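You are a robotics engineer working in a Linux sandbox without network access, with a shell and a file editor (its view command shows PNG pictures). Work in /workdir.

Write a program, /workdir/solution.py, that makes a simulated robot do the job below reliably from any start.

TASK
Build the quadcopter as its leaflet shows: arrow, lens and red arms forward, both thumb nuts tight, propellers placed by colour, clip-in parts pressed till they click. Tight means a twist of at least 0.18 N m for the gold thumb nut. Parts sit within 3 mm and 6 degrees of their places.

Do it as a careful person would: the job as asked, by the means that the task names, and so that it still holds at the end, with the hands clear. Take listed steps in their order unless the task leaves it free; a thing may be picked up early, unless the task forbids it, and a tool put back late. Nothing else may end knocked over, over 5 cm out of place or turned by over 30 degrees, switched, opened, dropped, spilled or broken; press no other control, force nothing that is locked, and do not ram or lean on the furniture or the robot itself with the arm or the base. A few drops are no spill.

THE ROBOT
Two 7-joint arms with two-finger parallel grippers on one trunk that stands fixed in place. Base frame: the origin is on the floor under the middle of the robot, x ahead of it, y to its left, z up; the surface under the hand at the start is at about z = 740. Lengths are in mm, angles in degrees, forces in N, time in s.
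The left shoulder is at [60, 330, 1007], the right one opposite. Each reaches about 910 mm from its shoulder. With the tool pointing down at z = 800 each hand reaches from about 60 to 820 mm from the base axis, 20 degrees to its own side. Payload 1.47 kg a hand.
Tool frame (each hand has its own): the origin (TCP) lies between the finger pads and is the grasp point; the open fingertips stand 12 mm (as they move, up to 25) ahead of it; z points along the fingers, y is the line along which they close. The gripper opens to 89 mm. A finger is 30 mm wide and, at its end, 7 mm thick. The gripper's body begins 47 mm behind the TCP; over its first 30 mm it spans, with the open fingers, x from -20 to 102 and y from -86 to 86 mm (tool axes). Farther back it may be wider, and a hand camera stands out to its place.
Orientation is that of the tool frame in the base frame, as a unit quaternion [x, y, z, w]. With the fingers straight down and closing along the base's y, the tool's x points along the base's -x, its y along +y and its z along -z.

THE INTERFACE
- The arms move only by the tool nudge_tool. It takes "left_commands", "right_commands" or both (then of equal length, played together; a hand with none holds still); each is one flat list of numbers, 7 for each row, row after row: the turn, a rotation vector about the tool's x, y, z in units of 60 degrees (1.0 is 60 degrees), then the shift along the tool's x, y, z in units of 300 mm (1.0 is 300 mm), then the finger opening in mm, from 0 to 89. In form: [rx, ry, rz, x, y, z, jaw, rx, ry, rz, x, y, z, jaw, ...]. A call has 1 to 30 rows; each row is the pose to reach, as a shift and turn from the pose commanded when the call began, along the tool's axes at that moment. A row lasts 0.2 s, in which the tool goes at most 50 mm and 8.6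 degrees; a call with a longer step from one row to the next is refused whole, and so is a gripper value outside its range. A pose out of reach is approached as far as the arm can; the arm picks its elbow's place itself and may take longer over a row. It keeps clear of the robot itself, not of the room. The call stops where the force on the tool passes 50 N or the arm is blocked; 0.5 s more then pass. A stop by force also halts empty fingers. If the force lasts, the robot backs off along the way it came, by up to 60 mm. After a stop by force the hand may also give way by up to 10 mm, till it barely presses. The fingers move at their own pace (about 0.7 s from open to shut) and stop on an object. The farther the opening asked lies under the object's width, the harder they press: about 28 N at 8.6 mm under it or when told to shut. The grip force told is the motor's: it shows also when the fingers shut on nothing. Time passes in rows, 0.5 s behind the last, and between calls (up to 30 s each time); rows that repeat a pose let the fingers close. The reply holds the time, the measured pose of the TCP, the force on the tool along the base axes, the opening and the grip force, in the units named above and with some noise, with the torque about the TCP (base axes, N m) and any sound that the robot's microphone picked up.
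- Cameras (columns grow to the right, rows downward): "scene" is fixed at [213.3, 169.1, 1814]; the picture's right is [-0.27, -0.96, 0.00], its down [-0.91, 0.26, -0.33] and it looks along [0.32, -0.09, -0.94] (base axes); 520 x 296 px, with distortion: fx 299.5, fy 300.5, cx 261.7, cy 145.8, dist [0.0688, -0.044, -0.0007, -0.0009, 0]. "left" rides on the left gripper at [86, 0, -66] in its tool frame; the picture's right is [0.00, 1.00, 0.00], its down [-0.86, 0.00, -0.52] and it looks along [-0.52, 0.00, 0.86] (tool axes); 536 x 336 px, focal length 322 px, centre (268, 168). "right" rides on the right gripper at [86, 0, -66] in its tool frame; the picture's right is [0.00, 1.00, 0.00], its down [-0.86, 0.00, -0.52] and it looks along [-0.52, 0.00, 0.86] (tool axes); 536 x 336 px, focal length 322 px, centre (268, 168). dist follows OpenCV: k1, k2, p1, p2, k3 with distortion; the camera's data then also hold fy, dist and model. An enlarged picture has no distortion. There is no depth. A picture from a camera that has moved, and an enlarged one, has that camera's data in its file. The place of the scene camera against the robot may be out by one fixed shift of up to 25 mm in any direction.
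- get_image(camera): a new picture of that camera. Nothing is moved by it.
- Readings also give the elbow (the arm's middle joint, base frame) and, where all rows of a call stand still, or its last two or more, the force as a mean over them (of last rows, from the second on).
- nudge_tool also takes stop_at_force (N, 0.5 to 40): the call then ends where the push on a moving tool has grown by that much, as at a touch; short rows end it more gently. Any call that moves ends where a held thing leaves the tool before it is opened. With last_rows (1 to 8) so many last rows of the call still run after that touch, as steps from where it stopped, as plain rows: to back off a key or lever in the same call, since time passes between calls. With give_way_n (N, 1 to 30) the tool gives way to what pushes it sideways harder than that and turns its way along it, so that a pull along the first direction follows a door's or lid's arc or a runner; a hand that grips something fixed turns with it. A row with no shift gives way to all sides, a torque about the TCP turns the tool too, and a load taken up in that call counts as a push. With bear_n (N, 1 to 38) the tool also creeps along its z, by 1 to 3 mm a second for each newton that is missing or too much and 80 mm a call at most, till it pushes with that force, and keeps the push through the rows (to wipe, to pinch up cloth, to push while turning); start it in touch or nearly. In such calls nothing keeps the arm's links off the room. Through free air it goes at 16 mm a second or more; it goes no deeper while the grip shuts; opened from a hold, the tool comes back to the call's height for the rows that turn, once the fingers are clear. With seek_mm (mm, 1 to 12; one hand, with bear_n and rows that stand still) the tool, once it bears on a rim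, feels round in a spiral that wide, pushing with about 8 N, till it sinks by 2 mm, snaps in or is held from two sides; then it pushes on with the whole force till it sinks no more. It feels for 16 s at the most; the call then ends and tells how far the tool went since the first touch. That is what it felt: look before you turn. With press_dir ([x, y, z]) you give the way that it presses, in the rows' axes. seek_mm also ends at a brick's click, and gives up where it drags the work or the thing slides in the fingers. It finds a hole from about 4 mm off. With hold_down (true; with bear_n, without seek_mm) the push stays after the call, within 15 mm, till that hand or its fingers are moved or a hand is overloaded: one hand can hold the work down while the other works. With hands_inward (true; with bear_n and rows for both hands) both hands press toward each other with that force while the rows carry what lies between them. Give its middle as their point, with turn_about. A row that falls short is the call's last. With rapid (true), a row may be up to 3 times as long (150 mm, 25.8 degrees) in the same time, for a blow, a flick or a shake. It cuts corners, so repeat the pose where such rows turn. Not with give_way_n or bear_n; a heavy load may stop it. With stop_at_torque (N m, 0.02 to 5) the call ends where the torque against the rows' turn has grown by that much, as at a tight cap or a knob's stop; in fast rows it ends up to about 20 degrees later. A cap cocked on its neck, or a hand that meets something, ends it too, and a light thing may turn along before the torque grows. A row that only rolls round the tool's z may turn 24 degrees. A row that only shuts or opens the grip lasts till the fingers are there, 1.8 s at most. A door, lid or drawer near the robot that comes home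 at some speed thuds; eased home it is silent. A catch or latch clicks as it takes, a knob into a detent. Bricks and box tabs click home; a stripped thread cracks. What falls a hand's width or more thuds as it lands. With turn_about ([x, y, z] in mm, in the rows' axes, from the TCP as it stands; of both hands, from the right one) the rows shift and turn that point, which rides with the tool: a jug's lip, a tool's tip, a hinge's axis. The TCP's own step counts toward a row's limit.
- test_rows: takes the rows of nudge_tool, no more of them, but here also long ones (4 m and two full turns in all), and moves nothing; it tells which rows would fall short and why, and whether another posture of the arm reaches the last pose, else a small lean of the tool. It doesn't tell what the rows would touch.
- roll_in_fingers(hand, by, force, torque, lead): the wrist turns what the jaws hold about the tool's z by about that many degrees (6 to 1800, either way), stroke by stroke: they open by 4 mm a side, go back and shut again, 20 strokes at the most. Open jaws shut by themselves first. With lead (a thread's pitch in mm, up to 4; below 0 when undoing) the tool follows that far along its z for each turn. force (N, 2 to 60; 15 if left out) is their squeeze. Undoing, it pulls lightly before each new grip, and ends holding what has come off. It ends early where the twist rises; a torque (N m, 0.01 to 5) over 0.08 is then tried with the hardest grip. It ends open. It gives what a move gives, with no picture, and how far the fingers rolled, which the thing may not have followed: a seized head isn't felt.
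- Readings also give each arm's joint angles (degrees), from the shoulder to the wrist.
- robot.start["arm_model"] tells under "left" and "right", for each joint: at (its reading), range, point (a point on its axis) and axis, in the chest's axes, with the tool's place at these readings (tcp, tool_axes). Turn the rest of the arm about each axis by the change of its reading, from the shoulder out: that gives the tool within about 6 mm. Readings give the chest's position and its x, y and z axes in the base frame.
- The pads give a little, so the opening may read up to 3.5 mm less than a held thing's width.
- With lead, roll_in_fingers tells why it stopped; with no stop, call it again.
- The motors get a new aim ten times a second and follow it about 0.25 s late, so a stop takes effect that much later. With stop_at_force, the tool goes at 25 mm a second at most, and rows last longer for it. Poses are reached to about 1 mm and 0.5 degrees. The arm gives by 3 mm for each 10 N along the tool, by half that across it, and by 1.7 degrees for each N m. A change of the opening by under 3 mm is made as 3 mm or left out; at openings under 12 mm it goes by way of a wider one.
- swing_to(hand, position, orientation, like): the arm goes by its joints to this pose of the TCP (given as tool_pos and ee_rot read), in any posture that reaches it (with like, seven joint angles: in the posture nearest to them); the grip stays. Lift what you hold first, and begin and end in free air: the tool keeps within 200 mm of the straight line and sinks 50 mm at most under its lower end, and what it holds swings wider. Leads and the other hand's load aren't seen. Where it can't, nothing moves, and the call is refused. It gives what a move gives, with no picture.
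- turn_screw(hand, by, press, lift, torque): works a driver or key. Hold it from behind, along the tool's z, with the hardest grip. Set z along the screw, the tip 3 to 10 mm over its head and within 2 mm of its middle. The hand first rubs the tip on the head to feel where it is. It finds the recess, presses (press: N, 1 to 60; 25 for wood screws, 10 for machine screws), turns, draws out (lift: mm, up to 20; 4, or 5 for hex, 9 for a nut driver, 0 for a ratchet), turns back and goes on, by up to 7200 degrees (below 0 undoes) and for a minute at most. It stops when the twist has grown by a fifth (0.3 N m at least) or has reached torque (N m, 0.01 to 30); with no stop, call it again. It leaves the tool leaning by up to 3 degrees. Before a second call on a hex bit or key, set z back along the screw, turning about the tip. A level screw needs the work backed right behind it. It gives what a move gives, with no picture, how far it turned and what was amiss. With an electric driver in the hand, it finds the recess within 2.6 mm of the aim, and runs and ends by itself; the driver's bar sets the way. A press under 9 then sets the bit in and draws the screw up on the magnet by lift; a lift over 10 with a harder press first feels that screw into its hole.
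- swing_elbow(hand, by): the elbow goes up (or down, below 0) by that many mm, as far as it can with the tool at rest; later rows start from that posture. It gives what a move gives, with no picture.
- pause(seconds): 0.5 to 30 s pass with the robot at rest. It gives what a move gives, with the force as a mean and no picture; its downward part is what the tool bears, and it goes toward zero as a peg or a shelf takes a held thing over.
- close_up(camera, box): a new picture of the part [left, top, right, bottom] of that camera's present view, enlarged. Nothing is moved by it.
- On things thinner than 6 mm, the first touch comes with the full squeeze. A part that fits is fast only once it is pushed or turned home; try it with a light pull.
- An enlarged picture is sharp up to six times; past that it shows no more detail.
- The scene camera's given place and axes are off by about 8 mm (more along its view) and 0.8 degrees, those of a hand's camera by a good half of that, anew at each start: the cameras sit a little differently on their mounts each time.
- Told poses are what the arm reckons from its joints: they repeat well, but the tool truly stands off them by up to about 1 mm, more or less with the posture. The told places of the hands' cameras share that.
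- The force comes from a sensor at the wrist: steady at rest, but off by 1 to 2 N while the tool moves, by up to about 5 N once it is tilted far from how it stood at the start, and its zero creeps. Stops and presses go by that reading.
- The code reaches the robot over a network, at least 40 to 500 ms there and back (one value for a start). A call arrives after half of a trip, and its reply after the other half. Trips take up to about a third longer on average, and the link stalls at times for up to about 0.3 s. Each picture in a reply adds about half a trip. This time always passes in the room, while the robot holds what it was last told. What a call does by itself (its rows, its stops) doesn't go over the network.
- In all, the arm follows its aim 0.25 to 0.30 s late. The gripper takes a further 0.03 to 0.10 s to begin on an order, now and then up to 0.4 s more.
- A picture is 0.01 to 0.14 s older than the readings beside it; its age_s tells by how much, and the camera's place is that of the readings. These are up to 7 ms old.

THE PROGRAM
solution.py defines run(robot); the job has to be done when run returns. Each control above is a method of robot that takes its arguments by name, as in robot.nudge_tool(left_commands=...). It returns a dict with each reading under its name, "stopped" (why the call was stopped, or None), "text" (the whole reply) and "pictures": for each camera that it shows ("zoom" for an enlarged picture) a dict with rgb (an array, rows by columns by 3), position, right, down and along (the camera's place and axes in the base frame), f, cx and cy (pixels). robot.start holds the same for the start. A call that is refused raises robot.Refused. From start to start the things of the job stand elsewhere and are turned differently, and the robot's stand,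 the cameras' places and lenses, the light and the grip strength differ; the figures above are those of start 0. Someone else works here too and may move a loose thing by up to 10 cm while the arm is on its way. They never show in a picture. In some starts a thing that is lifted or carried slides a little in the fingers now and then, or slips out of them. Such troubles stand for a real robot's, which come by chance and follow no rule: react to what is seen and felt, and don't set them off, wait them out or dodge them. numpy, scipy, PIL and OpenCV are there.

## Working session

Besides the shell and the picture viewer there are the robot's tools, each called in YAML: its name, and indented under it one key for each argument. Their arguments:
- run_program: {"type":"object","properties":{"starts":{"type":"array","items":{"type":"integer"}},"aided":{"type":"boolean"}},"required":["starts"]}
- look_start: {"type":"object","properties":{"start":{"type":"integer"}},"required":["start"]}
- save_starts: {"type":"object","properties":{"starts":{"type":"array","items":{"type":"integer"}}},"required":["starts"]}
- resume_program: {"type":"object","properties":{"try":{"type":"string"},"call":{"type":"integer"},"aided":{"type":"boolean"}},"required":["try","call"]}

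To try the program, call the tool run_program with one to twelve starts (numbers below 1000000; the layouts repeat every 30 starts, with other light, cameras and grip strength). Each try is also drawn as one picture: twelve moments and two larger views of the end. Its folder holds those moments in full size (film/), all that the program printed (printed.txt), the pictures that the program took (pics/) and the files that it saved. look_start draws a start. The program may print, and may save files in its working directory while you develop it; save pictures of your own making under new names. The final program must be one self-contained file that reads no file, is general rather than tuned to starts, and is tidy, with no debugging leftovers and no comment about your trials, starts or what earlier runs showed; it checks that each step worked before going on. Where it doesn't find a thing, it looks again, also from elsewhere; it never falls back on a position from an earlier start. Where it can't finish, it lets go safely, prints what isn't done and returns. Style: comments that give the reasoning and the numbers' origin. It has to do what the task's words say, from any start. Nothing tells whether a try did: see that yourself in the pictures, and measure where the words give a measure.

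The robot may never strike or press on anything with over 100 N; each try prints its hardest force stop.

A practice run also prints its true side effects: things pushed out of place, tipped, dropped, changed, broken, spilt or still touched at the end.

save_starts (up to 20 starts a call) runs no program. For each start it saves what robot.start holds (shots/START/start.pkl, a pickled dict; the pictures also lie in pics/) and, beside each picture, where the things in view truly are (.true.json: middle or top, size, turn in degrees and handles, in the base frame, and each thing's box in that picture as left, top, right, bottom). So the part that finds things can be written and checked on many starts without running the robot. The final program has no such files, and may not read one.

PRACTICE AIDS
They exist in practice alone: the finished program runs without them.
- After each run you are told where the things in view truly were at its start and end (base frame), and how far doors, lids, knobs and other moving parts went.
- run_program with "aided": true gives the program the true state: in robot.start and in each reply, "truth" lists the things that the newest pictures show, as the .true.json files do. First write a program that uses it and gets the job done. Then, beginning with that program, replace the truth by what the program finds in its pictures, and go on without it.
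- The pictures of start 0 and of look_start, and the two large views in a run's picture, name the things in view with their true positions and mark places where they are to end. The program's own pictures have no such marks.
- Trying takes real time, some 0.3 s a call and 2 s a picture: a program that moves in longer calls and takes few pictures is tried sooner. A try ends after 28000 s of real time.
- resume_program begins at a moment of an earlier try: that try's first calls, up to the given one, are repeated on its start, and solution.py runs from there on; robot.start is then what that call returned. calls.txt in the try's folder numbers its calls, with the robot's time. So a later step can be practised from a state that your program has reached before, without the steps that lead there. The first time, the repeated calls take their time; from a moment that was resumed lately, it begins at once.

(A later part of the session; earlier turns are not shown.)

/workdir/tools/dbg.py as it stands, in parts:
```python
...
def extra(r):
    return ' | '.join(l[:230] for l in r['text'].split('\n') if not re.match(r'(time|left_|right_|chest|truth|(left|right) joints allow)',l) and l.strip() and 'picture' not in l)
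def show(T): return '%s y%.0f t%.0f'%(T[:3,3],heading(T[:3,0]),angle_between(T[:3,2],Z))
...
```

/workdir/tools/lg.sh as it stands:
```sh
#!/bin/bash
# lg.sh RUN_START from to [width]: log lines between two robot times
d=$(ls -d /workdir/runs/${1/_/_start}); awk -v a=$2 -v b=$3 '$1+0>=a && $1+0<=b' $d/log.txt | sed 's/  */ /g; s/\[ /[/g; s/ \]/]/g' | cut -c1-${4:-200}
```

```bash
cd /workdir; cat > tools/lq.sh <<'E'
#!/bin/bash
# lq.sh RUN_START from to [width]: like lg.sh without the survey's refits
/workdir/tools/lg.sh $1 $2 $3 1000 | awk '/look_again/{q=1} /stock/{q=0; sub(/stock .* MISSING/,"stock MISSING")} /TROUBLE/{q=0} !(q&&/ fit /) && !/ grip\(/ && !/empty_hands/' | cut -c1-${4:-170}
E
chmod +x tools/lq.sh; tools/lq.sh 028_181 200 330; tools/lq.sh 028_181 471 715
```

```text
 204 fit flight controller [36] 0.75/96 d[0.3 0.1 0.] r[-0.2 -0.1 -0.1] 
 206 #108 nudge_tool heard: thud F [-0.4 0.2 -0.2] open 88.9
 206 DROP flight controller [382.2 161.6 885.7] y-66 t179
 206 TROUBLE dropped flight controller in mount 
 206 look_again() #108
 225 stock MISSING []
 225 mount(flight controller) #121
 225 locate(flight controller@[376.7 193.1 756.1] y97 t90, left) #121
 234 fit flight controller [43, 44] 0.76/209 d[-0.6 0.5 0.2] r[-0.1 -0.9 -0.3] 
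 234 recognise flight controller ('0.67/187', '[378.1 193.2 757.2] y-109 t94')
 234 relay(flight controller@[377.1 193.4 756.7] y14 t89) -> None 16.4s
 234 handover -> Pick(right w32 mid[0. 0. 5.] lean46 inpart135 roll-96 spare8 cost2.3) 5.4s
 234 take(Pick(right w32 mid[0. 0. 5.] lean46 inpart135 roll-96 spare8 cost2.3), [2]) #126
 259 #128 swing_to REFUSED it found no way there; nothing moved
 262 #130 swing_to REFUSED it found no way there; nothing moved
 269 #133 swing_to REFUSED it found no way there; nothing moved
 269 TROUBLE the right arm found no way in grip 
 269 look_again() #133
 292 stock MISSING []
 292 mount(flight controller) #148
 292 locate(flight controller@[377.1 193.4 756.7] y14 t89, left) #148
 301 fit flight controller [51, 52] 0.61/132 d[0.4 -0.3 -0.2] r[-1. 1.7 0.5] 
 301 recognise flight controller ('0.64/137', '[377.7 193.1 756.5] y-23 t95')
 301 relay(flight controller@[377.7 193.1 756.5] y-23 t95) -> None 10.4s
 301 handover -> Pick(right w32 mid[0. 0. 5.] lean48 inpart142 roll-96 spare8 cost2.4) 4.0s
 301 take(Pick(right w32 mid[0. 0. 5.] lean48 inpart142 roll-96 spare8 cost2.4), [2]) #153
 318 #155 swing_to REFUSED it found no way there; nothing moved
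 320 #157 swing_to REFUSED it found no way there; nothing moved
 328 #160 swing_to REFUSED it found no way there; nothing moved
 328 TROUBLE the right arm found no way in grip 
 328 look_again() #160
 471 #226 nudge_tool heard: thud F [0.1 -0.6 -0.2] open 88.9
 471 DROP front right arm [391.6 -10.1 897.3] y-11 t180
 471 TROUBLE dropped front right arm in mount 
 471 look_again() #226
 490 stock MISSING []
 490 mount(front right arm) #239
 490 locate(red arm@[508.9 45.3 764.8] y86 t93, right) #239
 500 fit red arm [79, 80] 0.75/567 d[5.2 0.1 0.6] r[2.6 0.2 -3.] 
 500 relay(red arm@[508.7 50.4 765.5] y86 t90) -> Pick(right w22 mid[-52. 0. 23.] lean12 inpart90 roll52 spare8 cost1.9) 
 500 take(Pick(right w22 mid[-52. 0. 23.] lean12 inpart90 roll52 spare8 cost1.9), [2]) #243
 503 fit red arm [81] 0.99/143 d[0.6 0.2 0.1] r[0.6 0. -0.3] 
 503 fit red arm [79, 80, 81] 0.78/704 d[-0.6 0. -0.1] r[-0.6 0. 0.2] 
 510 fit red arm [82] 0.80/114 d[0.9 0.9 -0.3] r[0.9 -0. 0.9] 
 510 put_down(right, [336.2 -507.8 755.3] y-30 t90) #251
 520 locate(red arm@[336.1 -507.6 755.6] y-30 t90, right) #256
 526 fit red arm [83, 84] 0.87/706 d[-0.8 1.2 -0.1] r[0.5 -0.2 -2.2] 
 526 relay(red arm@[335.4 -507.3 754.4] y-30 t90) -> None 
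 526 handover -> Pick(right w22 mid[-52. 0. 23.] lean2 inpart90 roll-1 spare8 cost1.3) 
 526 take(Pick(right w22 mid[-52. 0. 23.] lean2 inpart90 roll-1 spare8 cost1.3), [2]) #261
 531 fit red arm [85] 1.00/146 d[-0. 0. 0.3] r[-0.2 0.1 -0.1] 
 531 fit red arm [83, 84, 85] 0.88/840 d[0. -0.3 -0.2] r[-0.2 0. 0.1] 
 539 fit red arm [86] 0.83/118 d[1.1 1.4 0.] r[1.3 -0.2 0.8] 
 539 hand_over(right, front right arm) #269
 539 meeting -> (0.0, , [540. 140. 999.4] y1 t44) 
 542 fit red arm [87] 0.88/130 d[-0.7 -7.1 -0.7] r[2.4 0.8 -7.5] 
 549 fit red arm [88] 0.20/47 d[-0.7 -0.1 -0.] r[-1.6 -0.5 0.8] 
 559 TROUBLE handing the red arm over went wrong in hand_over 
 559 put_down(right, [336.2 -507.8 755.3] y-30 t90) #280
 567 TROUBLE something lies where the red arm was to be put down in put_down 
 568 put_down(right, [687.2 -105.9 755.3] y30 t90) #284
 578 look_again() #289
 601 stock MISSING []
 601 mount(front right arm) #304
 601 locate(red arm@[687.5 -105.5 767.9] y30 t90, right) #304
 608 fit red arm [95, 96] 0.82/609 d[-3.9 12.9 -0.9] r[0.4 -0.1 -2.8] 
 608 relay(red arm@[684.6 -108.2 755.] y30 t90) -> None 
 608 handover -> Pick(right w22 mid[-52. 0. 23.] lean3 inpart90 roll10 spare8 cost1.7) 
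 608 take(Pick(right w22 mid[-52. 0. 23.] lean3 inpart90 roll10 spare8 cost1.7), [2]) #308
 612 fit red arm [97] 0.99/143 d[0.2 0.2 0.1] r[-0.1 0.1 -0.3] 
 612 fit red arm [95, 96, 97] 0.85/757 d[-0.1 -0.2 -0.1] r[-0.3 -0. 0.2] 
 620 fit red arm [98] 0.88/124 d[1. 1. -0.1] r[0.4 -0.2 0.6] 
 620 hand_over(right, front right arm) #316
 620 meeting -> (0.0, , [540. 140. 999.4] y1 t45) 
 622 fit red arm [99] 0.87/124 d[-0.5 -6.7 -0.7] r[2.8 1. -7.] 
 630 fit red arm [100] 0.18/43 d[-0.3 0.2 0.4] r[-1.8 -0.5 0.8] 
 640 TROUBLE handing the red arm over went wrong in hand_over 
 640 put_down(right, [336.2 -507.8 755.3] y-30 t90) #327
 646 TROUBLE something lies where the red arm was to be put down in put_down 
 646 mount(front left arm) #330
 646 locate(red arm@[552.2 184.6 746.5] y106 t1, right) #330
 654 fit red arm [101, 102] 0.76/341 d[-0.5 -0.4 0.2] r[0.3 -0.3 -0.1] 
 654 take(Pick(right w18 mid[-16. 0. 27.] lean0 inpart0 roll60 spare8 cost0.9), [2]) #335
 657 fit red arm [103] 0.96/78 d[-0.2 -1.3 0.1] r[0.4 0.2 1.9] 
 657 fit red arm [101, 102, 103] 0.76/391 d[0.2 1.3 -0.] r[-0.4 -0.1 -1.9] 
 662 TROUBLE the fingers didn't close on the red arm as they should in grip 
 663 look_again() #342
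 685 stock MISSING []
 685 mount(front left arm) #356
 685 locate(red arm@[552.7 184.3 746.7] y106 t0, left) #356
 698 fit red arm [110, 111] 0.79/664 d[0.2 -1. 0.] r[0.4 0. 1.8] 
 698 take(Pick(left w18 mid[16. 0. 27.] lean7 inpart8 roll119 spare5 cost3.0), [2]) #361
 703 fit red arm [112] 0.91/381 d[0.2 0. 0.2] r[-0. 0. -0.] 
 703 fit red arm [110, 111, 112] 0.83/1047 d[-0.2 -0. -0.3] r[-0. 0. 0.] 
 711 fit red arm [113] 0.78/186 d[-0.5 -0.1 -0.] r[0.1 0.4 0.4] 
 714 #370 nudge_tool heard: thud F [0.3 -1.1 0.4] open 88.9
 714 DROP front left arm [514. 9.7 904.2] y27 t178
 714 TROUBLE dropped front left arm in mount 
 714 look_again() #370
```

```bash
cd /workdir && cut -c1-100 runs/028_start184/printed.txt | head -32; tools/lq.sh 028_184 200 1300 | grep -v " fit " | cut -c1-150 | head -150
```

```text
164 Trouble: dropped flight controller.
301 Trouble: dropped front right arm.
391 Trouble: dropped front left arm.
486 Trouble: dropped rear left arm.
584 Trouble: handing the white arm over went wrong.
590 Trouble: something lies where the white arm was to be put down.
652 Trouble: handing the white arm over went wrong.
658 Trouble: something lies where the white arm was to be put down.
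722 Trouble: dropped rear right arm.
722 FAILED rear right arm
741 Trouble: dropped top plate.
874 Trouble: the quadcopter isn't where it was.
983 Trouble: the top plate isn't on its seat.
1028 Trouble: the quadcopter comes up with the top plate.
1108 Trouble: the quadcopter comes up with the top plate.
1108 FAILED top plate
1128 Trouble: the quadcopter comes up with the top plate.
1169 Trouble: the quadcopter comes up with the top plate.
1210 Trouble: the quadcopter comes up with the top plate.
1253 Trouble: the quadcopter comes up with the top plate.
1292 Trouble: the quadcopter comes up with the top plate.
1292 FAILED front thumb nut
1312 Trouble: the quadcopter comes up with the top plate.
1354 Trouble: the quadcopter comes up with the top plate.
1396 Trouble: the quadcopter comes up with the top plate.
1438 Trouble: the quadcopter comes up with the top plate.
1481 Trouble: the quadcopter comes up with the top plate.
1481 FAILED rear thumb nut
1501 Trouble: the quadcopter comes up with the top plate.
1541 Trouble: the quadcopter comes up with the top plate.
1583 Trouble: the quadcopter comes up with the top plate.
1623 Trouble: the quadcopter comes up with the top plate.
 206 put_down(right, [350. -400. 737.9] y90 t0) #117
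 214 locate(flight controller@[349.8 -399.5 739.4] y90 t0, right) #122
 220 recognise flight controller ('0.90/343', '[350.3 -400.1 738.6] y91 t0')
 220 take(Pick(right w32 mid[0. 0. 11.] lean0 inpart0 roll15 spare8 cost0.9), [2]) #127
 229 insert(right, flight controller) #135
 242 #144 nudge_tool stops so far: 1, the hardest at 50 N | stopped in row 2 (right hand): the force on the tool passed its limit at 50 N (the reading
 244 #146 nudge_tool stops so far: 1, the hardest at 50 N F [-0.7 -1.4 2.8] open 32.1
 245 #147 nudge_tool stops so far: 1, the hardest at 50 N F [-2.3 -2.7 7.7] open 32.1
 246 #148 nudge_tool stops so far: 1, the hardest at 50 N F [-3.4 -3.6 10.5] open 32.1
 247 #149 nudge_tool stops so far: 1, the hardest at 50 N F [-4.4 -3.3 14.6] open 32.1
 248 #150 nudge_tool stops so far: 1, the hardest at 50 N F [-3.4 -5.1 16.5] open 32.1
 249 #151 nudge_tool stops so far: 1, the hardest at 50 N F [-4.2 -5.6 19.2] open 32.1
 250 #152 nudge_tool stops so far: 1, the hardest at 50 N F [-5.1 -5.1 23.3] open 32.1
 251 #153 nudge_tool stops so far: 1, the hardest at 50 N F [-5.1 -4.1 24.8] open 32.1
 252 #154 nudge_tool stops so far: 1, the hardest at 50 N F [-4.9 -6.6 29.3] open 32.1
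 253 #155 nudge_tool stops so far: 1, the hardest at 50 N F [-4.8 -5.3 31.1] open 32.1
 254 #156 nudge_tool stops so far: 1, the hardest at 50 N F [-5.4 -4.9 34.8] open 32.1
 255 #157 nudge_tool stops so far: 1, the hardest at 50 N F [-6.4 -5.6 37.5] open 32.1
 255 PUSH 11.0:0 5.5:1 5.4:3 5.4:8 5.2:9 2.7:0 2.7:0 2.6:2 2.5:7 2.4:10 2.3:14 2.3:16 2.2:19 2.2:23 2.2:24 2.2:29 2.2:31 2.2:34 2.1:37 [-6.7 -5. 37.]
 256 #158 nudge_tool stops so far: 1, the hardest at 50 N F [3.2 2.1 14.] open 32.1
 258 #159 nudge_tool stops so far: 1, the hardest at 50 N F [0. -0.1 0.3] open 40.7
 259 #160 nudge_tool stops so far: 1, the hardest at 50 N F [-0.1 -0.4 0.8] open 40.7
 260 #161 nudge_tool stops so far: 1, the hardest at 50 N F [0. -0.3 0.2] open 40.7
 262 #162 swing_to stops so far: 1, the hardest at 50 N F [0.4 0. 0.2] open 40.7
 265 #164 swing_to stops so far: 1, the hardest at 50 N F [0.4 -0.2 0.5] open 40.7
 265 press_on(flight controller@[358.2 -99.6 749.7] y-180 t0, 35) #165
 267 #166 swing_to stops so far: 1, the hardest at 50 N F [0.1 -0.3 0.6] open 40.7
 268 #167 nudge_tool stops so far: 1, the hardest at 50 N F [0.1 0. 0.6] open 0.0
 269 #169 nudge_tool stops so far: 1, the hardest at 50 N F [0.1 -0.1 0.5] open 0.0
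 273 #171 nudge_tool stops so far: 1, the hardest at 50 N F [-1.2 -1.3 5.5] open 0.0
 274 #172 nudge_tool stops so far: 1, the hardest at 50 N F [-1.8 -0.5 7.3] open 0.0
 275 #173 nudge_tool stops so far: 1, the hardest at 50 N F [-2.3 -1.2 9.7] open 0.0
 276 #174 nudge_tool stops so far: 1, the hardest at 50 N F [-2.4 -2.8 14.1] open 0.0
 277 #175 nudge_tool stops so far: 1, the hardest at 50 N F [-3.3 -3.8 16.4] open 0.0
 278 #176 nudge_tool heard: snap | stops so far: 1, the hardest at 50 N F [-3.6 -3.3 19.1] open 0.0
 278 PUSH 34.2:0 3.4:1 3.3:5 3.3:7 3.2:9 3.1:14 3.0:16 2.1:19 CLICK [-3.7 -3.2 18.6]
 279 #177 nudge_tool stops so far: 1, the hardest at 50 N F [0.3 0.1 8.5] open 0.0
 280 #178 nudge_tool stops so far: 1, the hardest at 50 N F [0.3 -0.1 0.7] open 0.0
 280 mount(front right arm) #178
 280 locate(red arm@[394.7 337.8 733.1] y6 t8, left) #178
 283 #179 swing_to stops so far: 1, the hardest at 50 N F [0.1 -0.3 0.7] open 0.0
 285 #180 swing_to stops so far: 1, the hardest at 50 N F [0. 0.1 0.] open 88.8
 288 #182 swing_to stops so far: 1, the hardest at 50 N F [-0.3 0. -0.2] open 88.8
 288 take(Pick(left w18 mid[-16. 0. 27.] lean9 inpart0 roll2 spare8 cost0.5), [2]) #183
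 290 #184 swing_to stops so far: 1, the hardest at 50 N F [0.2 -0.1 -0.4] open 88.8
 291 #185 nudge_tool stops so far: 1, the hardest at 50 N F [0.3 -0.1 0.1] open 33.6
 294 #187 nudge_tool stops so far: 1, the hardest at 50 N F [0.3 -0.1 -0.2] open 33.6
 295 #188 nudge_tool stops so far: 1, the hardest at 50 N F [-1. 0.3 0.9] open 18.1
 297 #189 nudge_tool stops so far: 1, the hardest at 50 N F [0.3 0. -1.] open 18.1
 298 #190 nudge_tool stops so far: 1, the hardest at 50 N F [0.3 0.1 -1.1] open 18.1
 301 #192 nudge_tool heard: thud | stops so far: 1, the hardest at 50 N F [0.2 -0.1 0.1] open 88.8
 301 DROP front right arm [323.4 -12.9 896.9] y-93 t178
 301 TROUBLE dropped front right arm in mount 
 301 look_again() #192
 304 #193 swing_to stops so far: 1, the hardest at 50 N F [1. 0.1 0.3] open 88.8
 306 #195 swing_to stops so far: 1, the hardest at 50 N F [0.9 0.1 0.4] open 88.8
 308 #197 swing_to stops so far: 1, the hardest at 50 N F [1. 0.6 0.2] open 88.8
 310 #199 swing_to stops so far: 1, the hardest at 50 N F [0.2 -0.2 -0.4] open 88.8
 313 #200 swing_to stops so far: 1, the hardest at 50 N F [1. -0.2 1.1] open 0.0
 315 #202 swing_to stops so far: 1, the hardest at 50 N F [0.9 -0.5 0.7] open 0.0
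 317 #204 swing_to stops so far: 1, the hardest at 50 N F [0.9 -0.1 0.6] open 0.0
 317 stock MISSING []
 317 mount(front right arm) #205
 317 locate(red arm@[584.7 319. 745.1] y79 t1, left) #205
 321 #206 swing_to stops so far: 1, the hardest at 50 N F [-0.4 -0.1 0.7] open 0.0
 323 #207 swing_to stops so far: 1, the hardest at 50 N F [0.5 -0.2 0.3] open 88.8
 326 #209 swing_to stops so far: 1, the hardest at 50 N F [-0.2 -0.1 -0.1] open 88.8
 326 recognise red arm ('0.54/534', '[586.9 318.2 744.4] y79 t1')
 326 take(Pick(left w18 mid[-16. 0. 27.] lean1 inpart0 roll82 spare8 cost0.8), [2]) #210
 328 #211 swing_to stops so far: 1, the hardest at 50 N F [0.1 0. 0.1] open 88.8
 329 #212 nudge_tool stops so far: 1, the hardest at 50 N F [0.1 -0.1 0.3] open 34.0
 332 #214 nudge_tool stops so far: 1, the hardest at 50 N F [0.2 0. 0.] open 33.6
 333 #215 nudge_tool stops so far: 1, the hardest at 50 N F [0.2 0. 0.6] open 18.1
 334 #216 nudge_tool stops so far: 1, the hardest at 50 N F [0.2 -0.1 -0.9] open 18.1
 336 #217 nudge_tool stops so far: 1, the hardest at 50 N F [0.1 -0.1 -1.1] open 18.1
 336 insert(left, front right arm) #218
 340 #219 swing_to stops so far: 1, the hardest at 50 N F [0. -0.1 -0.9] open 18.1
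 341 #220 nudge_tool stops so far: 1, the hardest at 50 N F [0. -0.1 -0.6] open 18.1
 343 #222 nudge_tool stops so far: 1, the hardest at 50 N F [0. 0. -0.7] open 18.1
 346 #224 nudge_tool stops so far: 1, the hardest at 50 N F [-0.2 0.2 2.6] open 18.1
 347 #225 nudge_tool stops so far: 1, the hardest at 50 N F [-0.9 1.6 6.2] open 18.1
 348 #226 nudge_tool stops so far: 1, the hardest at 50 N F [-0.3 0.2 6.8] open 18.1
 349 #227 nudge_tool stops so far: 1, the hardest at 50 N F [-1.1 1.7 10.6] open 18.1
 349 PUSH 21.9:0 -0.1:1 -0.2:3 -0.2:7 -0.2:8 -0.3:11 [-1.1 1.7 11.3]
 350 #228 nudge_tool stops so far: 1, the hardest at 50 N F [-0.2 0.3 7.] open 18.1
 352 #229 nudge_tool stops so far: 1, the hardest at 50 N F [0.1 0. -0.1] open 27.2
 354 #230 nudge_tool stops so far: 1, the hardest at 50 N F [0.1 0.1 -0.3] open 27.2
 355 #231 nudge_tool stops so far: 1, the hardest at 50 N F [0.1 -0.1 -0.2] open 27.2
 355 mount(front left arm) #232
 355 locate(red arm@[333.7 69.5 754.3] y-27 t92, left) #232
 357 #233 swing_to stops so far: 1, the hardest at 50 N F [-0.1 -0.3 -0.2] open 27.2
 359 #235 swing_to stops so far: 1, the hardest at 50 N F [-0.3 -0.3 0.] open 27.2
 359 relay(red arm@[334.7 70.6 753.2] y-28 t89) -> None 
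 359 handover -> Pick(left w22 mid[-52. 0. 23.] lean2 inpart90 roll16 spare8 cost1.4) 
 359 take(Pick(left w22 mid[-52. 0. 23.] lean2 inpart90 roll16 spare8 cost1.4), [2]) #236
 362 #237 swing_to stops so far: 1, the hardest at 50 N F [-0.1 -0.2 0.1] open 27.2
 363 #238 nudge_tool stops so far: 1, the hardest at 50 N F [0.4 -0.2 0.1] open 38.4
 366 #240 nudge_tool stops so far: 1, the hardest at 50 N F [0.2 -0.1 -0.1] open 38.4
 367 #241 nudge_tool stops so far: 1, the hardest at 50 N F [0.1 0. -0.1] open 22.0
 368 #242 nudge_tool stops so far: 1, the hardest at 50 N F [-0.1 0.1 -0.9] open 22.0
 370 #243 nudge_tool stops so far: 1, the hardest at 50 N F [0.1 0. -0.5] open 22.0
 370 hand_over(left, front left arm) #244
 370 meeting -> (0.0, , [600. 0. 997.9] y175 t63) 
 374 #245 swing_to stops so far: 1, the hardest at 50 N F [0.1 0.4 -0.3] open 22.0
 376 #247 swing_to stops so far: 1, the hardest at 50 N F [1.4 -0.2 1.7] open 0.0
 378 #248 nudge_tool stops so far: 1, the hardest at 50 N F [1.3 -0.2 1.4] open 30.0
 379 #249 nudge_tool stops so far: 1, the hardest at 50 N F [1.6 -0.3 1.5] open 30.0
 381 #251 nudge_tool stops so far: 1, the hardest at 50 N F [1.4 -0.3 1.5] open 30.0
 382 #252 nudge_tool stops so far: 1, the hardest at 50 N F [3.1 -0.8 1.8] open 18.1
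 383 #253 nudge_tool stops so far: 1, the hardest at 50 N F [0.4 0.3 0.1] open 30.8
 384 #254 nudge_tool stops so far: 1, the hardest at 50 N F [0.4 0.1 0.1] open 30.8
 386 #255 nudge_tool stops so far: 1, the hardest at 50 N F [0.3 -0.2 -0.1] open 30.8
 389 #256 swing_to stops so far: 1, the hardest at 50 N F [-0.7 0.4 -0.1] open 30.8
 391 #258 nudge_tool heard: thud, thud | stops so far: 1, the hardest at 50 N F [0.7 0. 0.9] open 88.8
 391 DROP front left arm [503.4 -95.8 962.9] y83 t148
 391 TROUBLE dropped front left arm in mount 
 391 look_again() #258
 394 #259 swing_to stops so far: 1, the hardest at 50 N F [0.3 -0.1 0.6] open 88.8
 396 #260 swing_to stops so far: 1, the hardest at 50 N F [0.8 0.2 0.3] open 30.8
 398 #262 swing_to stops so far: 1, the hardest at 50 N F [0.8 0.2 0.3] open 30.8
 400 #264 swing_to stops so far: 1, the hardest at 50 N F [1.2 -0.4 0.2] open 30.8
 403 #266 swing_to stops so far: 1, the hardest at 50 N F [0. -0.1 -0.3] open 30.8
 406 #267 swing_to stops so far: 1, the hardest at 50 N F [0.6 -0.1 0.9] open 88.8
 409 #269 swing_to stops so far: 1, the hardest at 50 N F [1. -0.1 0.8] open 88.8
 411 #271 swing_to stops so far: 1, the hardest at 50 N F [1. -0.3 0.7] open 88.8
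 411 stock MISSING []
 411 mount(front left arm) #272
 411 locate(red arm@[625.5 122.1 754.4] y-151 t91, right) #272
 417 #273 swing_to stops so far: 1, the hardest at 50 N F [0.5 0. 0.5] open 88.8
 420 #275 swing_to stops so far: 1, the hardest at 50 N F [0.1 -0.2 0.6] open 88.8
 420 relay(red arm@[625.3 122.7 752.8] y-150 t90) -> None 
 420 handover -> Pick(left w22 mid[-52. 0. 23.] lean2 inpart90 roll47 spare8 cost1.9) 
 420 take(Pick(left w22 mid[-52. 0. 23.] lean2 inpart90 roll47 spare8 cost1.9), [2]) #276
 423 #277 swing_to stops so far: 1, the hardest at 50 N F [0. -0.2 0.2] open 88.8
 426 #278 swing_to stops so far: 1, the hardest at 50 N F [-0.6 0. -0.2] open 30.8
 427 #279 nudge_tool stops so far: 1, the hardest at 50 N F [0. 0. -0.4] open 37.7
 430 #281 nudge_tool stops so far: 1, the hardest at 50 N F [-0.2 -0.1 -0.2] open 37.7
 431 #282 nudge_tool stops so far: 1, the hardest at 50 N F [-0.3 0. 0.] open 22.0
 432 #283 nudge_tool stops so far: 1, the hardest at 50 N F [-0.1 0.3 -1.1] open 22.0
 434 #284 nudge_tool stops so far: 1, the hardest at 50 N F [0. -0.2 -0.9] open 22.0
 434 hand_over(left, front left arm) #285
 434 meeting -> (0.0, , [600. 0. 997.9] y180 t45) 
 436 #286 swing_to stops so far: 1, the hardest at 50 N F [-0.5 0. -1.2] open 22.0
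 438 #288 swing_to stops so far: 1, the hardest at 50 N F [0.6 -0.3 0.9] open 88.8
 440 #289 nudge_tool stops so far: 1, the hardest at 50 N F [0.2 -0.2 1.] open 29.5
 441 #290 nudge_tool stops so far: 1, the hardest at 50 N F [1.1 -0.4 1.6] open 29.5
 443 #292 nudge_tool stops so far: 1, the hardest at 50 N F [1. -0.6 1.] open 29.5
 444 #293 nudge_tool stops so far: 1, the hardest at 50 N F [0.7 -0.6 1.3] open 18.1
 445 #294 nudge_tool stops so far: 1, the hardest at 50 N F [-0.6 -0.1 -0.4] open 30.8
 446 #295 nudge_tool stops so far: 1, the hardest at 50 N F [-0.8 0. -0.4] open 30.8
```

```bash
cd /workdir && sed -i "s/(time|left_|right_|chest|truth|/(time|left_|right_|chest|truth|stops so far|/" tools/dbg.py && sed -i 's/ \&\& !\/empty_hands\// \&\& !\/empty_hands\/ \&\& !\/(nudge_tool|swing_to) stops so far: [0-9]*, the hardest at [0-9]* N F\//' tools/lq.sh && tools/lq.sh 028_184 225 243 420;  tools/lq.sh 028_184 486 1030 | grep -v " fit .* \[[0-9]*, [0-9]*, [0-9]*\]" | cut -c1-140 | head -130
```

```text
 229 fit flight controller [49] 0.94/117 d[0.2 -0.4 0.6] r[-0.5 -0.1 0.1] 
 229 insert(right, flight controller) #135
 233 fit flight controller [50] 0.88/78 d[-0. -0.1 0.] r[-1. 0. 0.] 
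 233 fit quad [50] 0.75/451 d[1. -1. -0.4] r[0.1 -0.1 0.] 
 233 fit hub plate [50] 0.75/451 d[-0. 0. -0.] r[0. -0. -0.] 
 242 #144 nudge_tool stops so far: 1, the hardest at 50 N | stopped in row 2 (right hand): the force on the tool passed its limit at 50 N (the readings are from after the stop); the commanded pose is now the measured one F [0.2 -0.4 0.5] open 32.1
 486 DROP rear left arm [494.7 208.3 896.6] y69 t179
 486 TROUBLE dropped rear left arm in mount 
 486 look_again() #325
 504 stock MISSING []
 504 mount(rear left arm) #338
 504 locate(white arm@[640.3 309.4 745.2] y79 t0, left) #338
 514 fit white arm [102, 103] 0.81/766 d[1. -0.6 1.3] r[-0.2 -0.8 -0.] 
 514 take(Pick(left w18 mid[-16. 0. 27.] lean1 inpart0 roll83 spare8 cost0.9), [2]) #343
 517 fit white arm [104] 1.00/393 d[-1.1 0.2 -0.1] r[-0.1 0.6 0.1] 
 524 fit white arm [105] 0.89/243 d[-0.7 0.1 -0.9] r[-0. 0.8 -0.] 
 524 insert(left, rear left arm) #351
 528 fit white arm [106] 0.33/90 d[0.2 -0. -0.8] r[-0.1 -0.6 -0.1] 
 528 fit quad [106] 0.74/208 d[-0.8 -0.8 -0.3] r[0. -0.1 0.1] 
 528 fit hub plate [106] 0.74/208 d[0. -0. -0.] r[-0. -0. 0.] 
 536 PUSH 21.7:0 17.8:1 17.9:3 17.8:7 17.8:8 17.7:11 [-1.8 2. 11.4]
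 538 fit white arm [107] 0.99/247 d[-0.1 -0. -0.1] r[0. 0.1 0.] 
 538 fit quad [107] 0.78/198 d[0.1 0.3 0.2] r[0. -0. -0.] 
 538 fit hub plate [107] 0.77/198 d[0. 0. 0.] r[0. -0. 0.] 
 546 PUSH 22.0:0 0.2:1 0.1:3 -0.0:7 -0.0:8 -0.0:12 [-2.4 1.7 11.9]
 551 fit quad [108] 0.65/429 d[-0.2 0.5 0.2] r[0.1 0. -0.1] 
 551 fit white arm [108] 0.90/377 d[0.2 0.1 0.8] r[0.3 0.6 0.2] 
 551 mount(rear right arm) #374
 551 locate(white arm@[371.7 221.9 750.8] y141 t90, left) #374
 558 fit white arm [109, 110] 0.78/634 d[-1.6 -3.1 -1.4] r[-0.5 0.3 -0.9] 
 558 relay(white arm@[373.9 221.9 753.8] y140 t91) -> None 
 558 handover -> Pick(left w22 mid[-52. 0. 23.] lean3 inpart90 roll-14 spare8 cost1.5) 
 558 take(Pick(left w22 mid[-52. 0. 23.] lean3 inpart90 roll-14 spare8 cost1.5), [2]) #378
 561 fit white arm [111] 0.85/280 d[0.3 0. -0.3] r[-0.5 0.1 0.] 
 568 fit white arm [112] 0.44/32 d[-0.2 0.5 -0.4] r[0.6 0. 0.1] 
 568 hand_over(left, rear right arm) #386
 568 meeting -> (0.0, , [600. 0. 997.9] y-180 t45) 
 571 fit white arm [113] 0.46/33 d[-0.2 -0.3 -0.2] r[0. 0.2 -0.5] 
 576 fit white arm [114] 0.14/34 d[0.3 0.4 0.1] r[-0.8 1.3 -0.4] 
 577 #392 nudge_tool stops so far: 1, the hardest at 50 N | stopped in row 3 (right hand): the force on the tool changed by as much as was a
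 584 TROUBLE handing the white arm over went wrong in hand_over 
 584 put_down(left, [343.8 247.8 753.8] y150 t90) #396
 590 TROUBLE something lies where the white arm was to be put down in put_down 
 591 put_down(left, [328.1 411. 753.8] y180 t90) #400
 598 look_again() #405
 617 stock MISSING []
 617 mount(rear right arm) #419
 617 locate(white arm@[328.1 410.5 773.7] y-180 t90, left) #419
 627 fit white arm [121, 122] 0.32/264 d[5.6 7.2 -3.1] r[-5.8 -1.9 -3.2] 
 627 recognise white arm ('0.78/682', '[319.7 409.4 752.9] y-178 t91')
 627 relay(white arm@[319.7 409.4 752.9] y-178 t91) -> None 
 627 handover -> Pick(left w22 mid[-52. 0. 23.] lean2 inpart90 roll-8 spare8 cost1.4) 
 627 take(Pick(left w22 mid[-52. 0. 23.] lean2 inpart90 roll-8 spare8 cost1.4), [2]) #424
 630 fit white arm [123] 0.77/266 d[1.4 -0.3 -0.2] r[-0.3 -0.1 -0.] 
 637 fit white arm [124] 0.43/30 d[-0.7 -0.1 -0.2] r[0.8 -0.1 -0.2] 
 637 hand_over(left, rear right arm) #432
 637 meeting -> (0.0, , [600. 0. 997.9] y180 t45) 
 640 fit white arm [125] 0.41/28 d[-0.2 -0.2 -0.] r[0.3 0.1 -0.1] 
 644 fit white arm [126] 0.14/33 d[0.7 -0.2 0.5] r[0.4 1.5 0.5] 
 645 #438 nudge_tool stops so far: 1, the hardest at 50 N | stopped in row 3 (right hand): the force on the tool changed by as much as was a
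 652 TROUBLE handing the white arm over went wrong in hand_over 
 652 put_down(left, [343.8 247.8 753.8] y150 t90) #442
 658 TROUBLE something lies where the white arm was to be put down in put_down 
 660 put_down(left, [328.1 411. 753.8] y180 t90) #446
 668 look_again() #451
 686 stock MISSING []
 686 mount(rear right arm) #465
 686 locate(white arm@[328. 410.6 767.2] y-180 t90, left) #465
 692 fit white arm [133, 134] 0.76/654 d[9.7 14.3 2.6] r[-1. -3. -2.5] 
 692 relay(white arm@[318.3 408. 752.9] y-177 t91) -> None 
 692 handover -> Pick(left w22 mid[-52. 0. 23.] lean3 inpart90 roll-6 spare8 cost1.4) 
 692 take(Pick(left w22 mid[-52. 0. 23.] lean3 inpart90 roll-6 spare8 cost1.4), [2]) #470
 696 fit white arm [135] 0.78/267 d[1.5 -0.3 -0.5] r[0.1 -0.1 0.2] 
 702 fit white arm [136] 0.41/29 d[-0.3 -0.1 -0.4] r[0.4 0.1 0.3] 
 702 hand_over(left, rear right arm) #478
 702 meeting -> (0.0, , [600. 0. 997.9] y-180 t45) 
 705 fit white arm [137] 0.47/32 d[0.4 1.3 0.2] r[1.8 0. 1.1] 
 710 fit white arm [138] 0.15/36 d[-0.7 0.6 -1.] r[-0.7 0.4 0.1] 
 720 fit white arm [139] 0.98/125 d[-0. -0.2 -1.5] r[-0.4 -0.3 0.3] 
 722 #491 nudge_tool heard: thud | stops so far: 1, the hardest at 50 N F [0. -0.4 0.6] open 88.8
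 722 DROP rear right arm [367.8 -38.9 926.2] y-35 t171
 722 TROUBLE dropped rear right arm in mount 
 722 mount(top plate) #491
 722 locate(top plate@[487.8 104.4 738.5] y78 t0, left) #491
 731 fit top plate [140, 141] 0.66/1038 d[0. -1.1 -1.1] r[-0.8 0.2 0.1] 
 731 take(Pick(left w41 mid[0. 0. 9.] lean1 inpart0 roll16 spare8 cost1.2), [2]) #496
 734 fit top plate [142] 0.85/664 d[1. 0. 1.7] r[1.2 -0.2 0.2] 
 741 fit top plate [143] 0.89/488 d[0.2 -0.4 -0.8] r[0.2 0.2 0.2] 
 741 #505 nudge_tool heard: thud | stops so far: 1, the hardest at 50 N | stopped in row 1 (left hand): the held thing left the tool; the co
 741 DROP top plate [476. 86.6 881.6] y-18 t180
 741 TROUBLE dropped top plate in mount 
 741 look_again() #505
 761 stock MISSING ['white arm']
 776 stock MISSING ['white arm']
 823 fit quad [159] 0.43/528 d[0.1 -0.6 0.1] r[-0. 0. -0.3] 
 823 fit top plate [157, 158] 0.76/1216 d[0.4 -0.4 -1.] r[0.3 -0.5 0.1] 
 823 fit battery [162, 161] 0.55/330 d[-2.2 -1.7 -0.1] r[1.8 3. 0.5] 
 823 fit thumb nut [162] 0.63/67 d[2.6 0.5 -0.4] r[-0.6 2. 0.] 
 823 fit nose camera [161] 0.80/107 d[1.6 1.4 -0.2] r[-0.2 -0.6 0.] 
 823 fit GPS mast [160, 161] 0.85/375 d[3. 3.2 -0.6] r[1. -0.2 -0.4] 
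 823 stock MISSING ['white arm']
 823 mount(top plate) #551
 823 locate(top plate@[487.4 105.1 739.3] y78 t0, left) #551
 840 fit top plate [165, 166] 0.85/1378 d[-0.3 -0.7 -0.9] r[0.4 0.1 -0.2] 
 840 take(Pick(left w41 mid[0. 0. 9.] lean1 inpart0 roll15 spare8 cost1.1), [2]) #556
 843 fit top plate [167] 0.87/676 d[0.7 -0.3 1.3] r[-0.3 -0.4 0.] 
 850 fit top plate [168] 0.87/484 d[0.3 -0.5 -0.3] r[-0.1 -0.2 -0.1] 
 850 insert(left, top plate) #564
 853 fit top plate [169] 0.77/399 d[-0.1 0.1 -0.2] r[-0. 0. 0.1] 
 853 fit quad [169] 0.53/45 d[-0.5 0.7 0.1] r[0. -0. -0.4] 
 853 fit hub plate [169] 0.46/39 d[-0.3 0.5 0.] r[-0. -0. -0.2] 
 865 PUSH 18.9:0 14.4:0 14.3:2 13.8:4 13.4:5 12.3:7 11.4:7 10.3:9 8.7:8 7.4:9 6.7:10 [0.2 -0.6 9.5]
 874 fit quad [170, 171] 0.33/756 d[0. 0.3 1.3] r[-0.2 -0.2 -0.2] 
 874 fit quad [170, 171] 0.33/756 d[0. 0.3 1.3] r[-0.2 -0.2 -0.2] 
 874 TROUBLE the quadcopter isn't where it was in mount 
 874 look_again() #586
 892 stock MISSING ['white arm']
 905 stock MISSING ['white arm']
 959 fit quad [187] 0.38/426 d[-0.3 0.7 0.1] r[0.1 -0. -0.1] 
 959 fit orange propeller [192, 187] 0.79/443 d[1. -0.2 -1.1] r[0.9 1. -0.9] 
 959 fit green propeller [191, 188] 0.60/365 d[-2.4 0.3 6.] r[-0.3 2.5 -0.4] 
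 959 fit green propeller [191] 0.87/286 d[0.4 2. 0.1] r[0.5 1.4 -0.8] 
 959 fit battery [190] 0.63/188 d[-1.7 -1.3 -1.1] r[-1.9 1. -1.2] 
 959 fit thumb nut [189, 190] 0.71/75 d[1.4 -0.1 -0.3] r[-0. 0.2 -0.2] 
 959 fit nose camera [189, 188] 0.70/194 d[0.7 1.8 -2.5] r[0.6 0.8 -0.3] 
 959 fit GPS mast [188, 189] 0.91/372 d[2.4 2.1 -0.9] r[0.8 0.1 -0.6] 
 959 stock MISSING ['white arm']
 959 mount(top plate) #631
 970 fit quad [193, 194] 0.48/1094 d[2. -0. 0.8] r[-0.4 -0.1 0.9] 
 970 fit top plate [193, 194] 0.84/1150 d[1.3 0.2 4.] r[5.8 -0.1 -1.2] 
 970 fit top plate [193, 194] 0.84/1149 d[1.3 0.2 1.1] r[5.8 -0.1 -1.2] 
 970 fit top plate [193, 194] 0.84/1148 d[1.4 0.2 -1.8] r[5.8 -0.1 -1.2] 
 970 fit top plate [193, 194] 0.84/1147 d[1.4 0.2 -4.7] r[5.9 -0.2 -1.2] 
 970 press_on(top plate@[356.6 -100.6 772.7] y1 t0, 9) #635
 973 fit quad [195] 0.38/365 d[0.2 1.2 0.3] r[-0.3 0.1 0.] 
 973 fit hub plate [195] 0.34/136 d[-0.7 -0.9 -0.2] r[-0.3 0. -0.7] 
```

```bash
cd /workdir && tools/lg.sh 028_184 762 777 130; python3 tools/vf.py 028_184 150 151 152 112 113 114 -n -s 1.0 -c 3
```

```text
 770 #520 swing_to stops so far: 1, the hardest at 50 N F [0.7 -0.3 1.] open 88.8
 773 #522 swing_to stops so far: 1, the hardest at 50 N F [0.1 0.1 0.4] open 88.8
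 776 #524 swing_to stops so far: 1, the hardest at 50 N F [-0.1 -0.3 0.9] open 88.8
 776 fit quad [150, 151, 152] 0.49/1701 d[0.7 -0.9 0.2] r[0. 0. 0.3] 
 776 stock [150, 151, 152] orange propeller [418. -355. 745.]0.89; orange propeller [697. -360. 760.]0.87; green propeller [596. -
```

View /workdir/view/m.png

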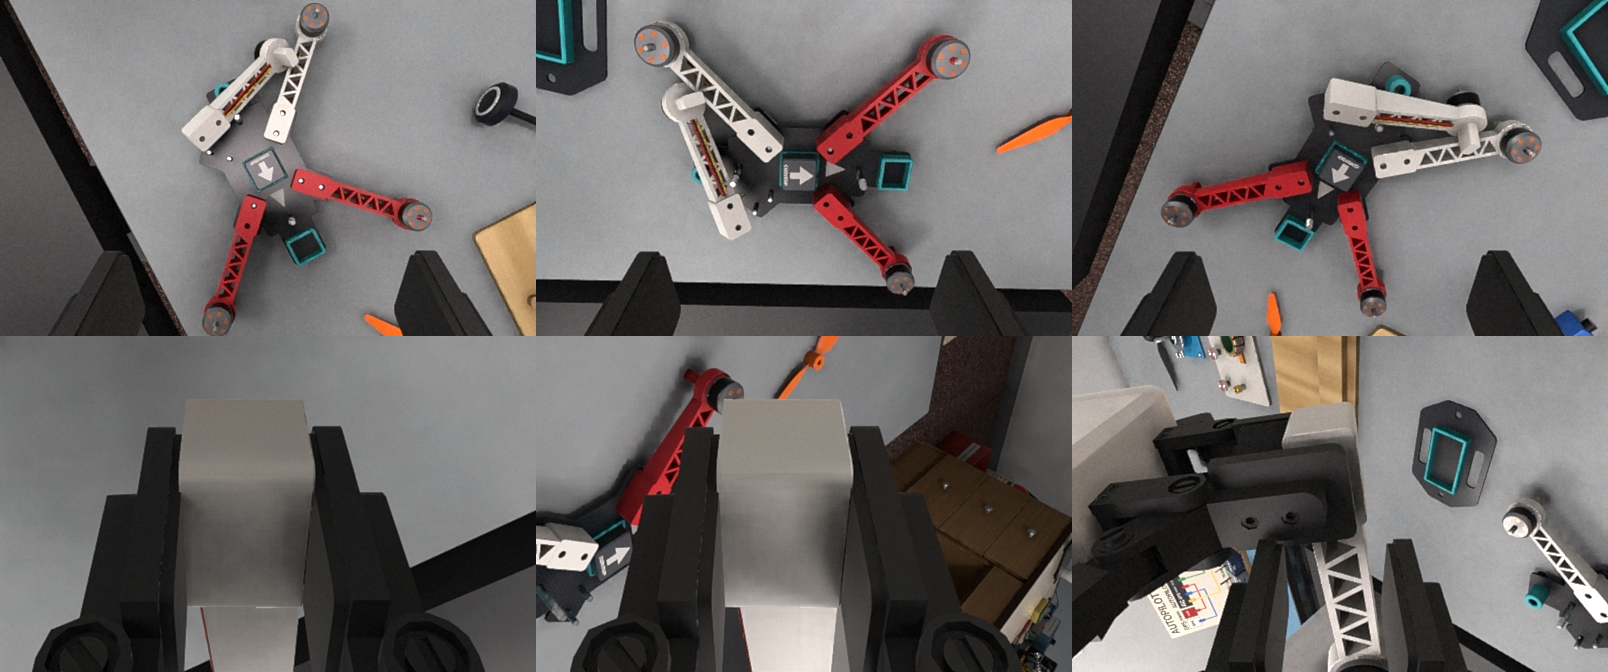

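```bash
cd /workdir && f() { tools/lq.sh $1 $2 $3 | grep -v " fit .* \[[0-9]*, [0-9]*, [0-9]*\]" | cut -c1-140; }; f 028_186 259 400 | head -42; echo ...; f 028_186 685 925 | head -70
```

```text
 259 #149 nudge_tool heard: thud F [-0.3 -0.1 0.3] open 88.8
 259 DROP front right arm [412. 17. 901.3] y-11 t180
 259 TROUBLE dropped front right arm in mount 
 259 look_again() #149
 277 stock MISSING []
 277 mount(front right arm) #162
 277 locate(red arm@[466. 103.5 755.] y-178 t88, right) #162
 284 fit red arm [57, 58] 0.78/595 d[-0.5 1.4 0.7] r[-3. 0. 0.8] 
 284 relay(red arm@[466.5 102.7 753.5] y-178 t91) -> Pick(left w22 mid[-52. 0. 23.] lean2 inpart90 roll30 spare8 cost2.2) 
 284 take(Pick(left w22 mid[-52. 0. 23.] lean2 inpart90 roll30 spare8 cost2.2), [2]) #166
 293 fit red arm [59] 0.83/276 d[0.7 -0.2 -0.2] r[-0.5 -0.1 -0.6] 
 298 fit quad [60] 0.49/79 d[-0.5 0.3 0.1] r[-0. 0. -2.4] 
 303 TROUBLE the quadcopter comes up with the red arm in take 
 304 look_again() #178
 323 stock MISSING []
 323 mount(front right arm) #191
 323 locate(red arm@[466.5 102.8 753.3] y-178 t90, right) #191
 328 fit red arm [67, 68] 0.76/539 d[-0.3 0.1 0.] r[0.9 0. -0.1] 
 328 relay(red arm@[466.8 102.8 753.2] y-178 t89) -> Pick(left w22 mid[-52. 0. 23.] lean2 inpart90 roll30 spare8 cost2.4) 
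 328 take(Pick(left w22 mid[-52. 0. 23.] lean2 inpart90 roll30 spare8 cost2.4), [2]) #195
 337 fit red arm [69] 0.85/270 d[1. -0.2 -0.2] r[-1.5 0.1 -0.3] 
 342 fit quad [70] 0.52/91 d[-0.2 1. 0.2] r[-0. 0. -2.6] 
 346 TROUBLE the quadcopter comes up with the red arm in take 
 348 look_again() #207
 365 stock MISSING []
 365 mount(front right arm) #220
 365 locate(red arm@[466.3 102.7 753.5] y-178 t90, right) #220
 371 fit red arm [77, 78] 0.82/520 d[-0.1 -1.8 -1.5] r[-1.4 0.3 0.3] 
 371 relay(red arm@[466.4 104.2 755.2] y-178 t91) -> Pick(left w22 mid[-52. 0. 23.] lean5 inpart90 roll32 spare8 cost2.0) 
 371 take(Pick(left w22 mid[-52. 0. 23.] lean5 inpart90 roll32 spare8 cost2.0), [2]) #224
 379 fit red arm [79] 0.87/284 d[-0.1 0.5 0.9] r[-1. 0. -0.3] 
 386 fit red arm [80] 0.99/81 d[1.2 -0.6 -0.2] r[0.4 0.2 -0.5] 
 386 put_down(left, [388.1 431. 755.1] y180 t90) #233
 395 locate(red arm@[388.5 430.4 756.9] y180 t90, left) #238
 400 fit red arm [81, 82] 0.77/517 d[-2.5 2.9 -0.5] r[0.3 -0.1 -2.9] 
 400 relay(red arm@[391. 430.9 753.9] y-180 t90) -> None 
 400 handover -> Pick(left w22 mid[-52. 0. 23.] lean3 inpart90 roll-11 spare8 cost1.5) 
 400 take(Pick(left w22 mid[-52. 0. 23.] lean3 inpart90 roll-11 spare8 cost1.5), [2]) #243
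...
 685 fit white arm [136] 0.00/0 d[0. 0. 0.] r[0. 0. 0.] 
 685 TROUBLE a pose is out of the right hand's reach in hand_over 
 685 put_down(left, [388.1 369. 755.1] y180 t90) #433
 695 TROUBLE something lies where the white arm was to be put down in put_down 
 696 put_down(left, [568.1 429. 755.1] y180 t90) #438
 705 look_again() #443
 726 stock MISSING ['white arm']
 739 stock MISSING ['white arm']
 771 fit quad [152, 153] 0.62/1010 d[-0.6 0. -0.2] r[-0. 0.1 -0.] 
 771 fit white arm [150] 0.87/440 d[-0.2 0.2 0.8] r[0.1 -0.1 0.1] 
 771 fit green propeller [153, 156] 0.93/596 d[0.1 -1.1 -0.6] r[0.2 0.6 -0.3] 
 771 fit battery [155, 156] 0.61/190 d[-1. -0.7 2.6] r[1.2 -0.1 3.4] 
 771 fit nose camera [154] 0.83/94 d[-0.5 1.2 -0.2] r[1.1 -1.3 -1.1] 
 771 fit GPS mast [154] 1.00/243 d[0.6 -0.5 2.8] r[0.1 -0.1 -0.3] 
 771 stock MISSING []
 771 mount(rear left arm) #489
 771 locate(white arm@[581.7 167. 744.4] y-84 t7, left) #489
 785 fit white arm [158, 159] 0.88/693 d[-1.1 0.5 -2.5] r[0.5 1.9 0.2] 
 785 take(Pick(left w18 mid[-16. 0. 27.] lean5 inpart0 roll-70 spare8 cost1.2), [2]) #494
 790 fit white arm [160] 0.99/340 d[0.1 0.1 0.6] r[0.3 0.2 0.1] 
 797 fit white arm [161] 0.99/199 d[-0.5 -0.3 0.4] r[-0.2 -0. -0.1] 
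 797 insert(left, rear left arm) #502
 802 fit white arm [162] 0.99/198 d[0.2 0.1 0.2] r[0.1 -0.2 0.] 
 802 fit quad [162] 0.77/204 d[0.9 -0.7 0.] r[0. -0.1 0.4] 
 802 fit hub plate [162] 0.77/205 d[0. 0. 0.] r[0. -0.1 0.] 
 811 PUSH 21.9:0 0.2:1 0.2:3 0.1:6 0.1:8 0.1:10 [-0.7 1.3 9.5]
 816 fit quad [163] 0.64/419 d[-0.5 0.5 0.3] r[0. -0. -0.] 
 816 fit white arm [163] 0.92/303 d[0. -0.2 1.4] r[0.1 -0.1 -0.1] 
 816 mount(rear right arm) #516
 816 locate(white arm@[580. 415.6 747.5] y-175 t65, left) #516
 823 fit white arm [164, 165] 0.81/697 d[-0.6 -0.8 0.4] r[-1.8 0.2 -0.3] 
 823 relay(white arm@[580.6 416.3 747.] y-175 t63) -> None 6.4s
 823 handover -> Pick(left w22 mid[-52. 0. 23.] lean28 inpart90 roll4 spare8 cost2.1) 
 823 take(Pick(left w22 mid[-52. 0. 23.] lean28 inpart90 roll4 spare8 cost2.1), [2]) #520
 833 fit white arm [166] 0.82/303 d[0.4 0.2 -0.6] r[1.9 -0.1 0.4] 
 840 #527 nudge_tool stopped in row 3 (left hand): the held thing left the tool; the commanded pose is now the measured one F [-0.4 -0.3 0.4
 840 TROUBLE the white arm slipped out of the fingers in take 
 840 look_again() #527
 858 stock MISSING []
 858 mount(rear right arm) #540
 858 locate(white arm@[590. 420.2 743.5] y176 t55, left) #540
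 871 fit white arm [173, 174] 0.90/716 d[-0.9 -0.5 1.5] r[-4.4 0.1 -0.7] 
 871 take(Pick(left w18 mid[-16. 0. 27.] lean51 inpart8 roll-31 spare5 cost3.2), [2]) #545
 876 fit white arm [175] 0.87/403 d[-0.9 -0.1 0.1] r[-0.3 0.7 -0.1] 
 880 TROUBLE the fingers didn't close on the white arm as they should in grip 
 880 look_again() #552
 899 stock MISSING []
 899 mount(rear right arm) #565
 899 locate(white arm@[591.3 421.7 743.9] y175 t50, left) #565
 909 fit white arm [182, 183] 0.80/638 d[0.1 -0.8 -0.5] r[-0.5 -0.2 0.1] 
 909 take(Pick(left w18 mid[0. 0. 27.] lean50 inpart8 roll-32 spare5 cost3.4), [2]) #570
 916 fit white arm [184] 0.85/382 d[-0.8 0.8 0.2] r[0.1 0.6 -0.1] 
 920 TROUBLE the fingers didn't close on the white arm as they should in grip 
 921 look_again() #578
```

```bash
cd /workdir && sed -n '546,553p' runs/028_start186/calls.txt | cut -c1-200; python3 tools/vf.py 028_186 173:wh 174:wh 175:wh 184:wh -s 1.2
```

```text
546 874.3 s swing_to
547 875.5 s nudge_tool
548 875.6 s get_image
549 877.3 s nudge_tool
550 878.1 s nudge_tool
551 879.5 s nudge_tool
552 880.5 s nudge_tool
553 883.3 s swing_to
```

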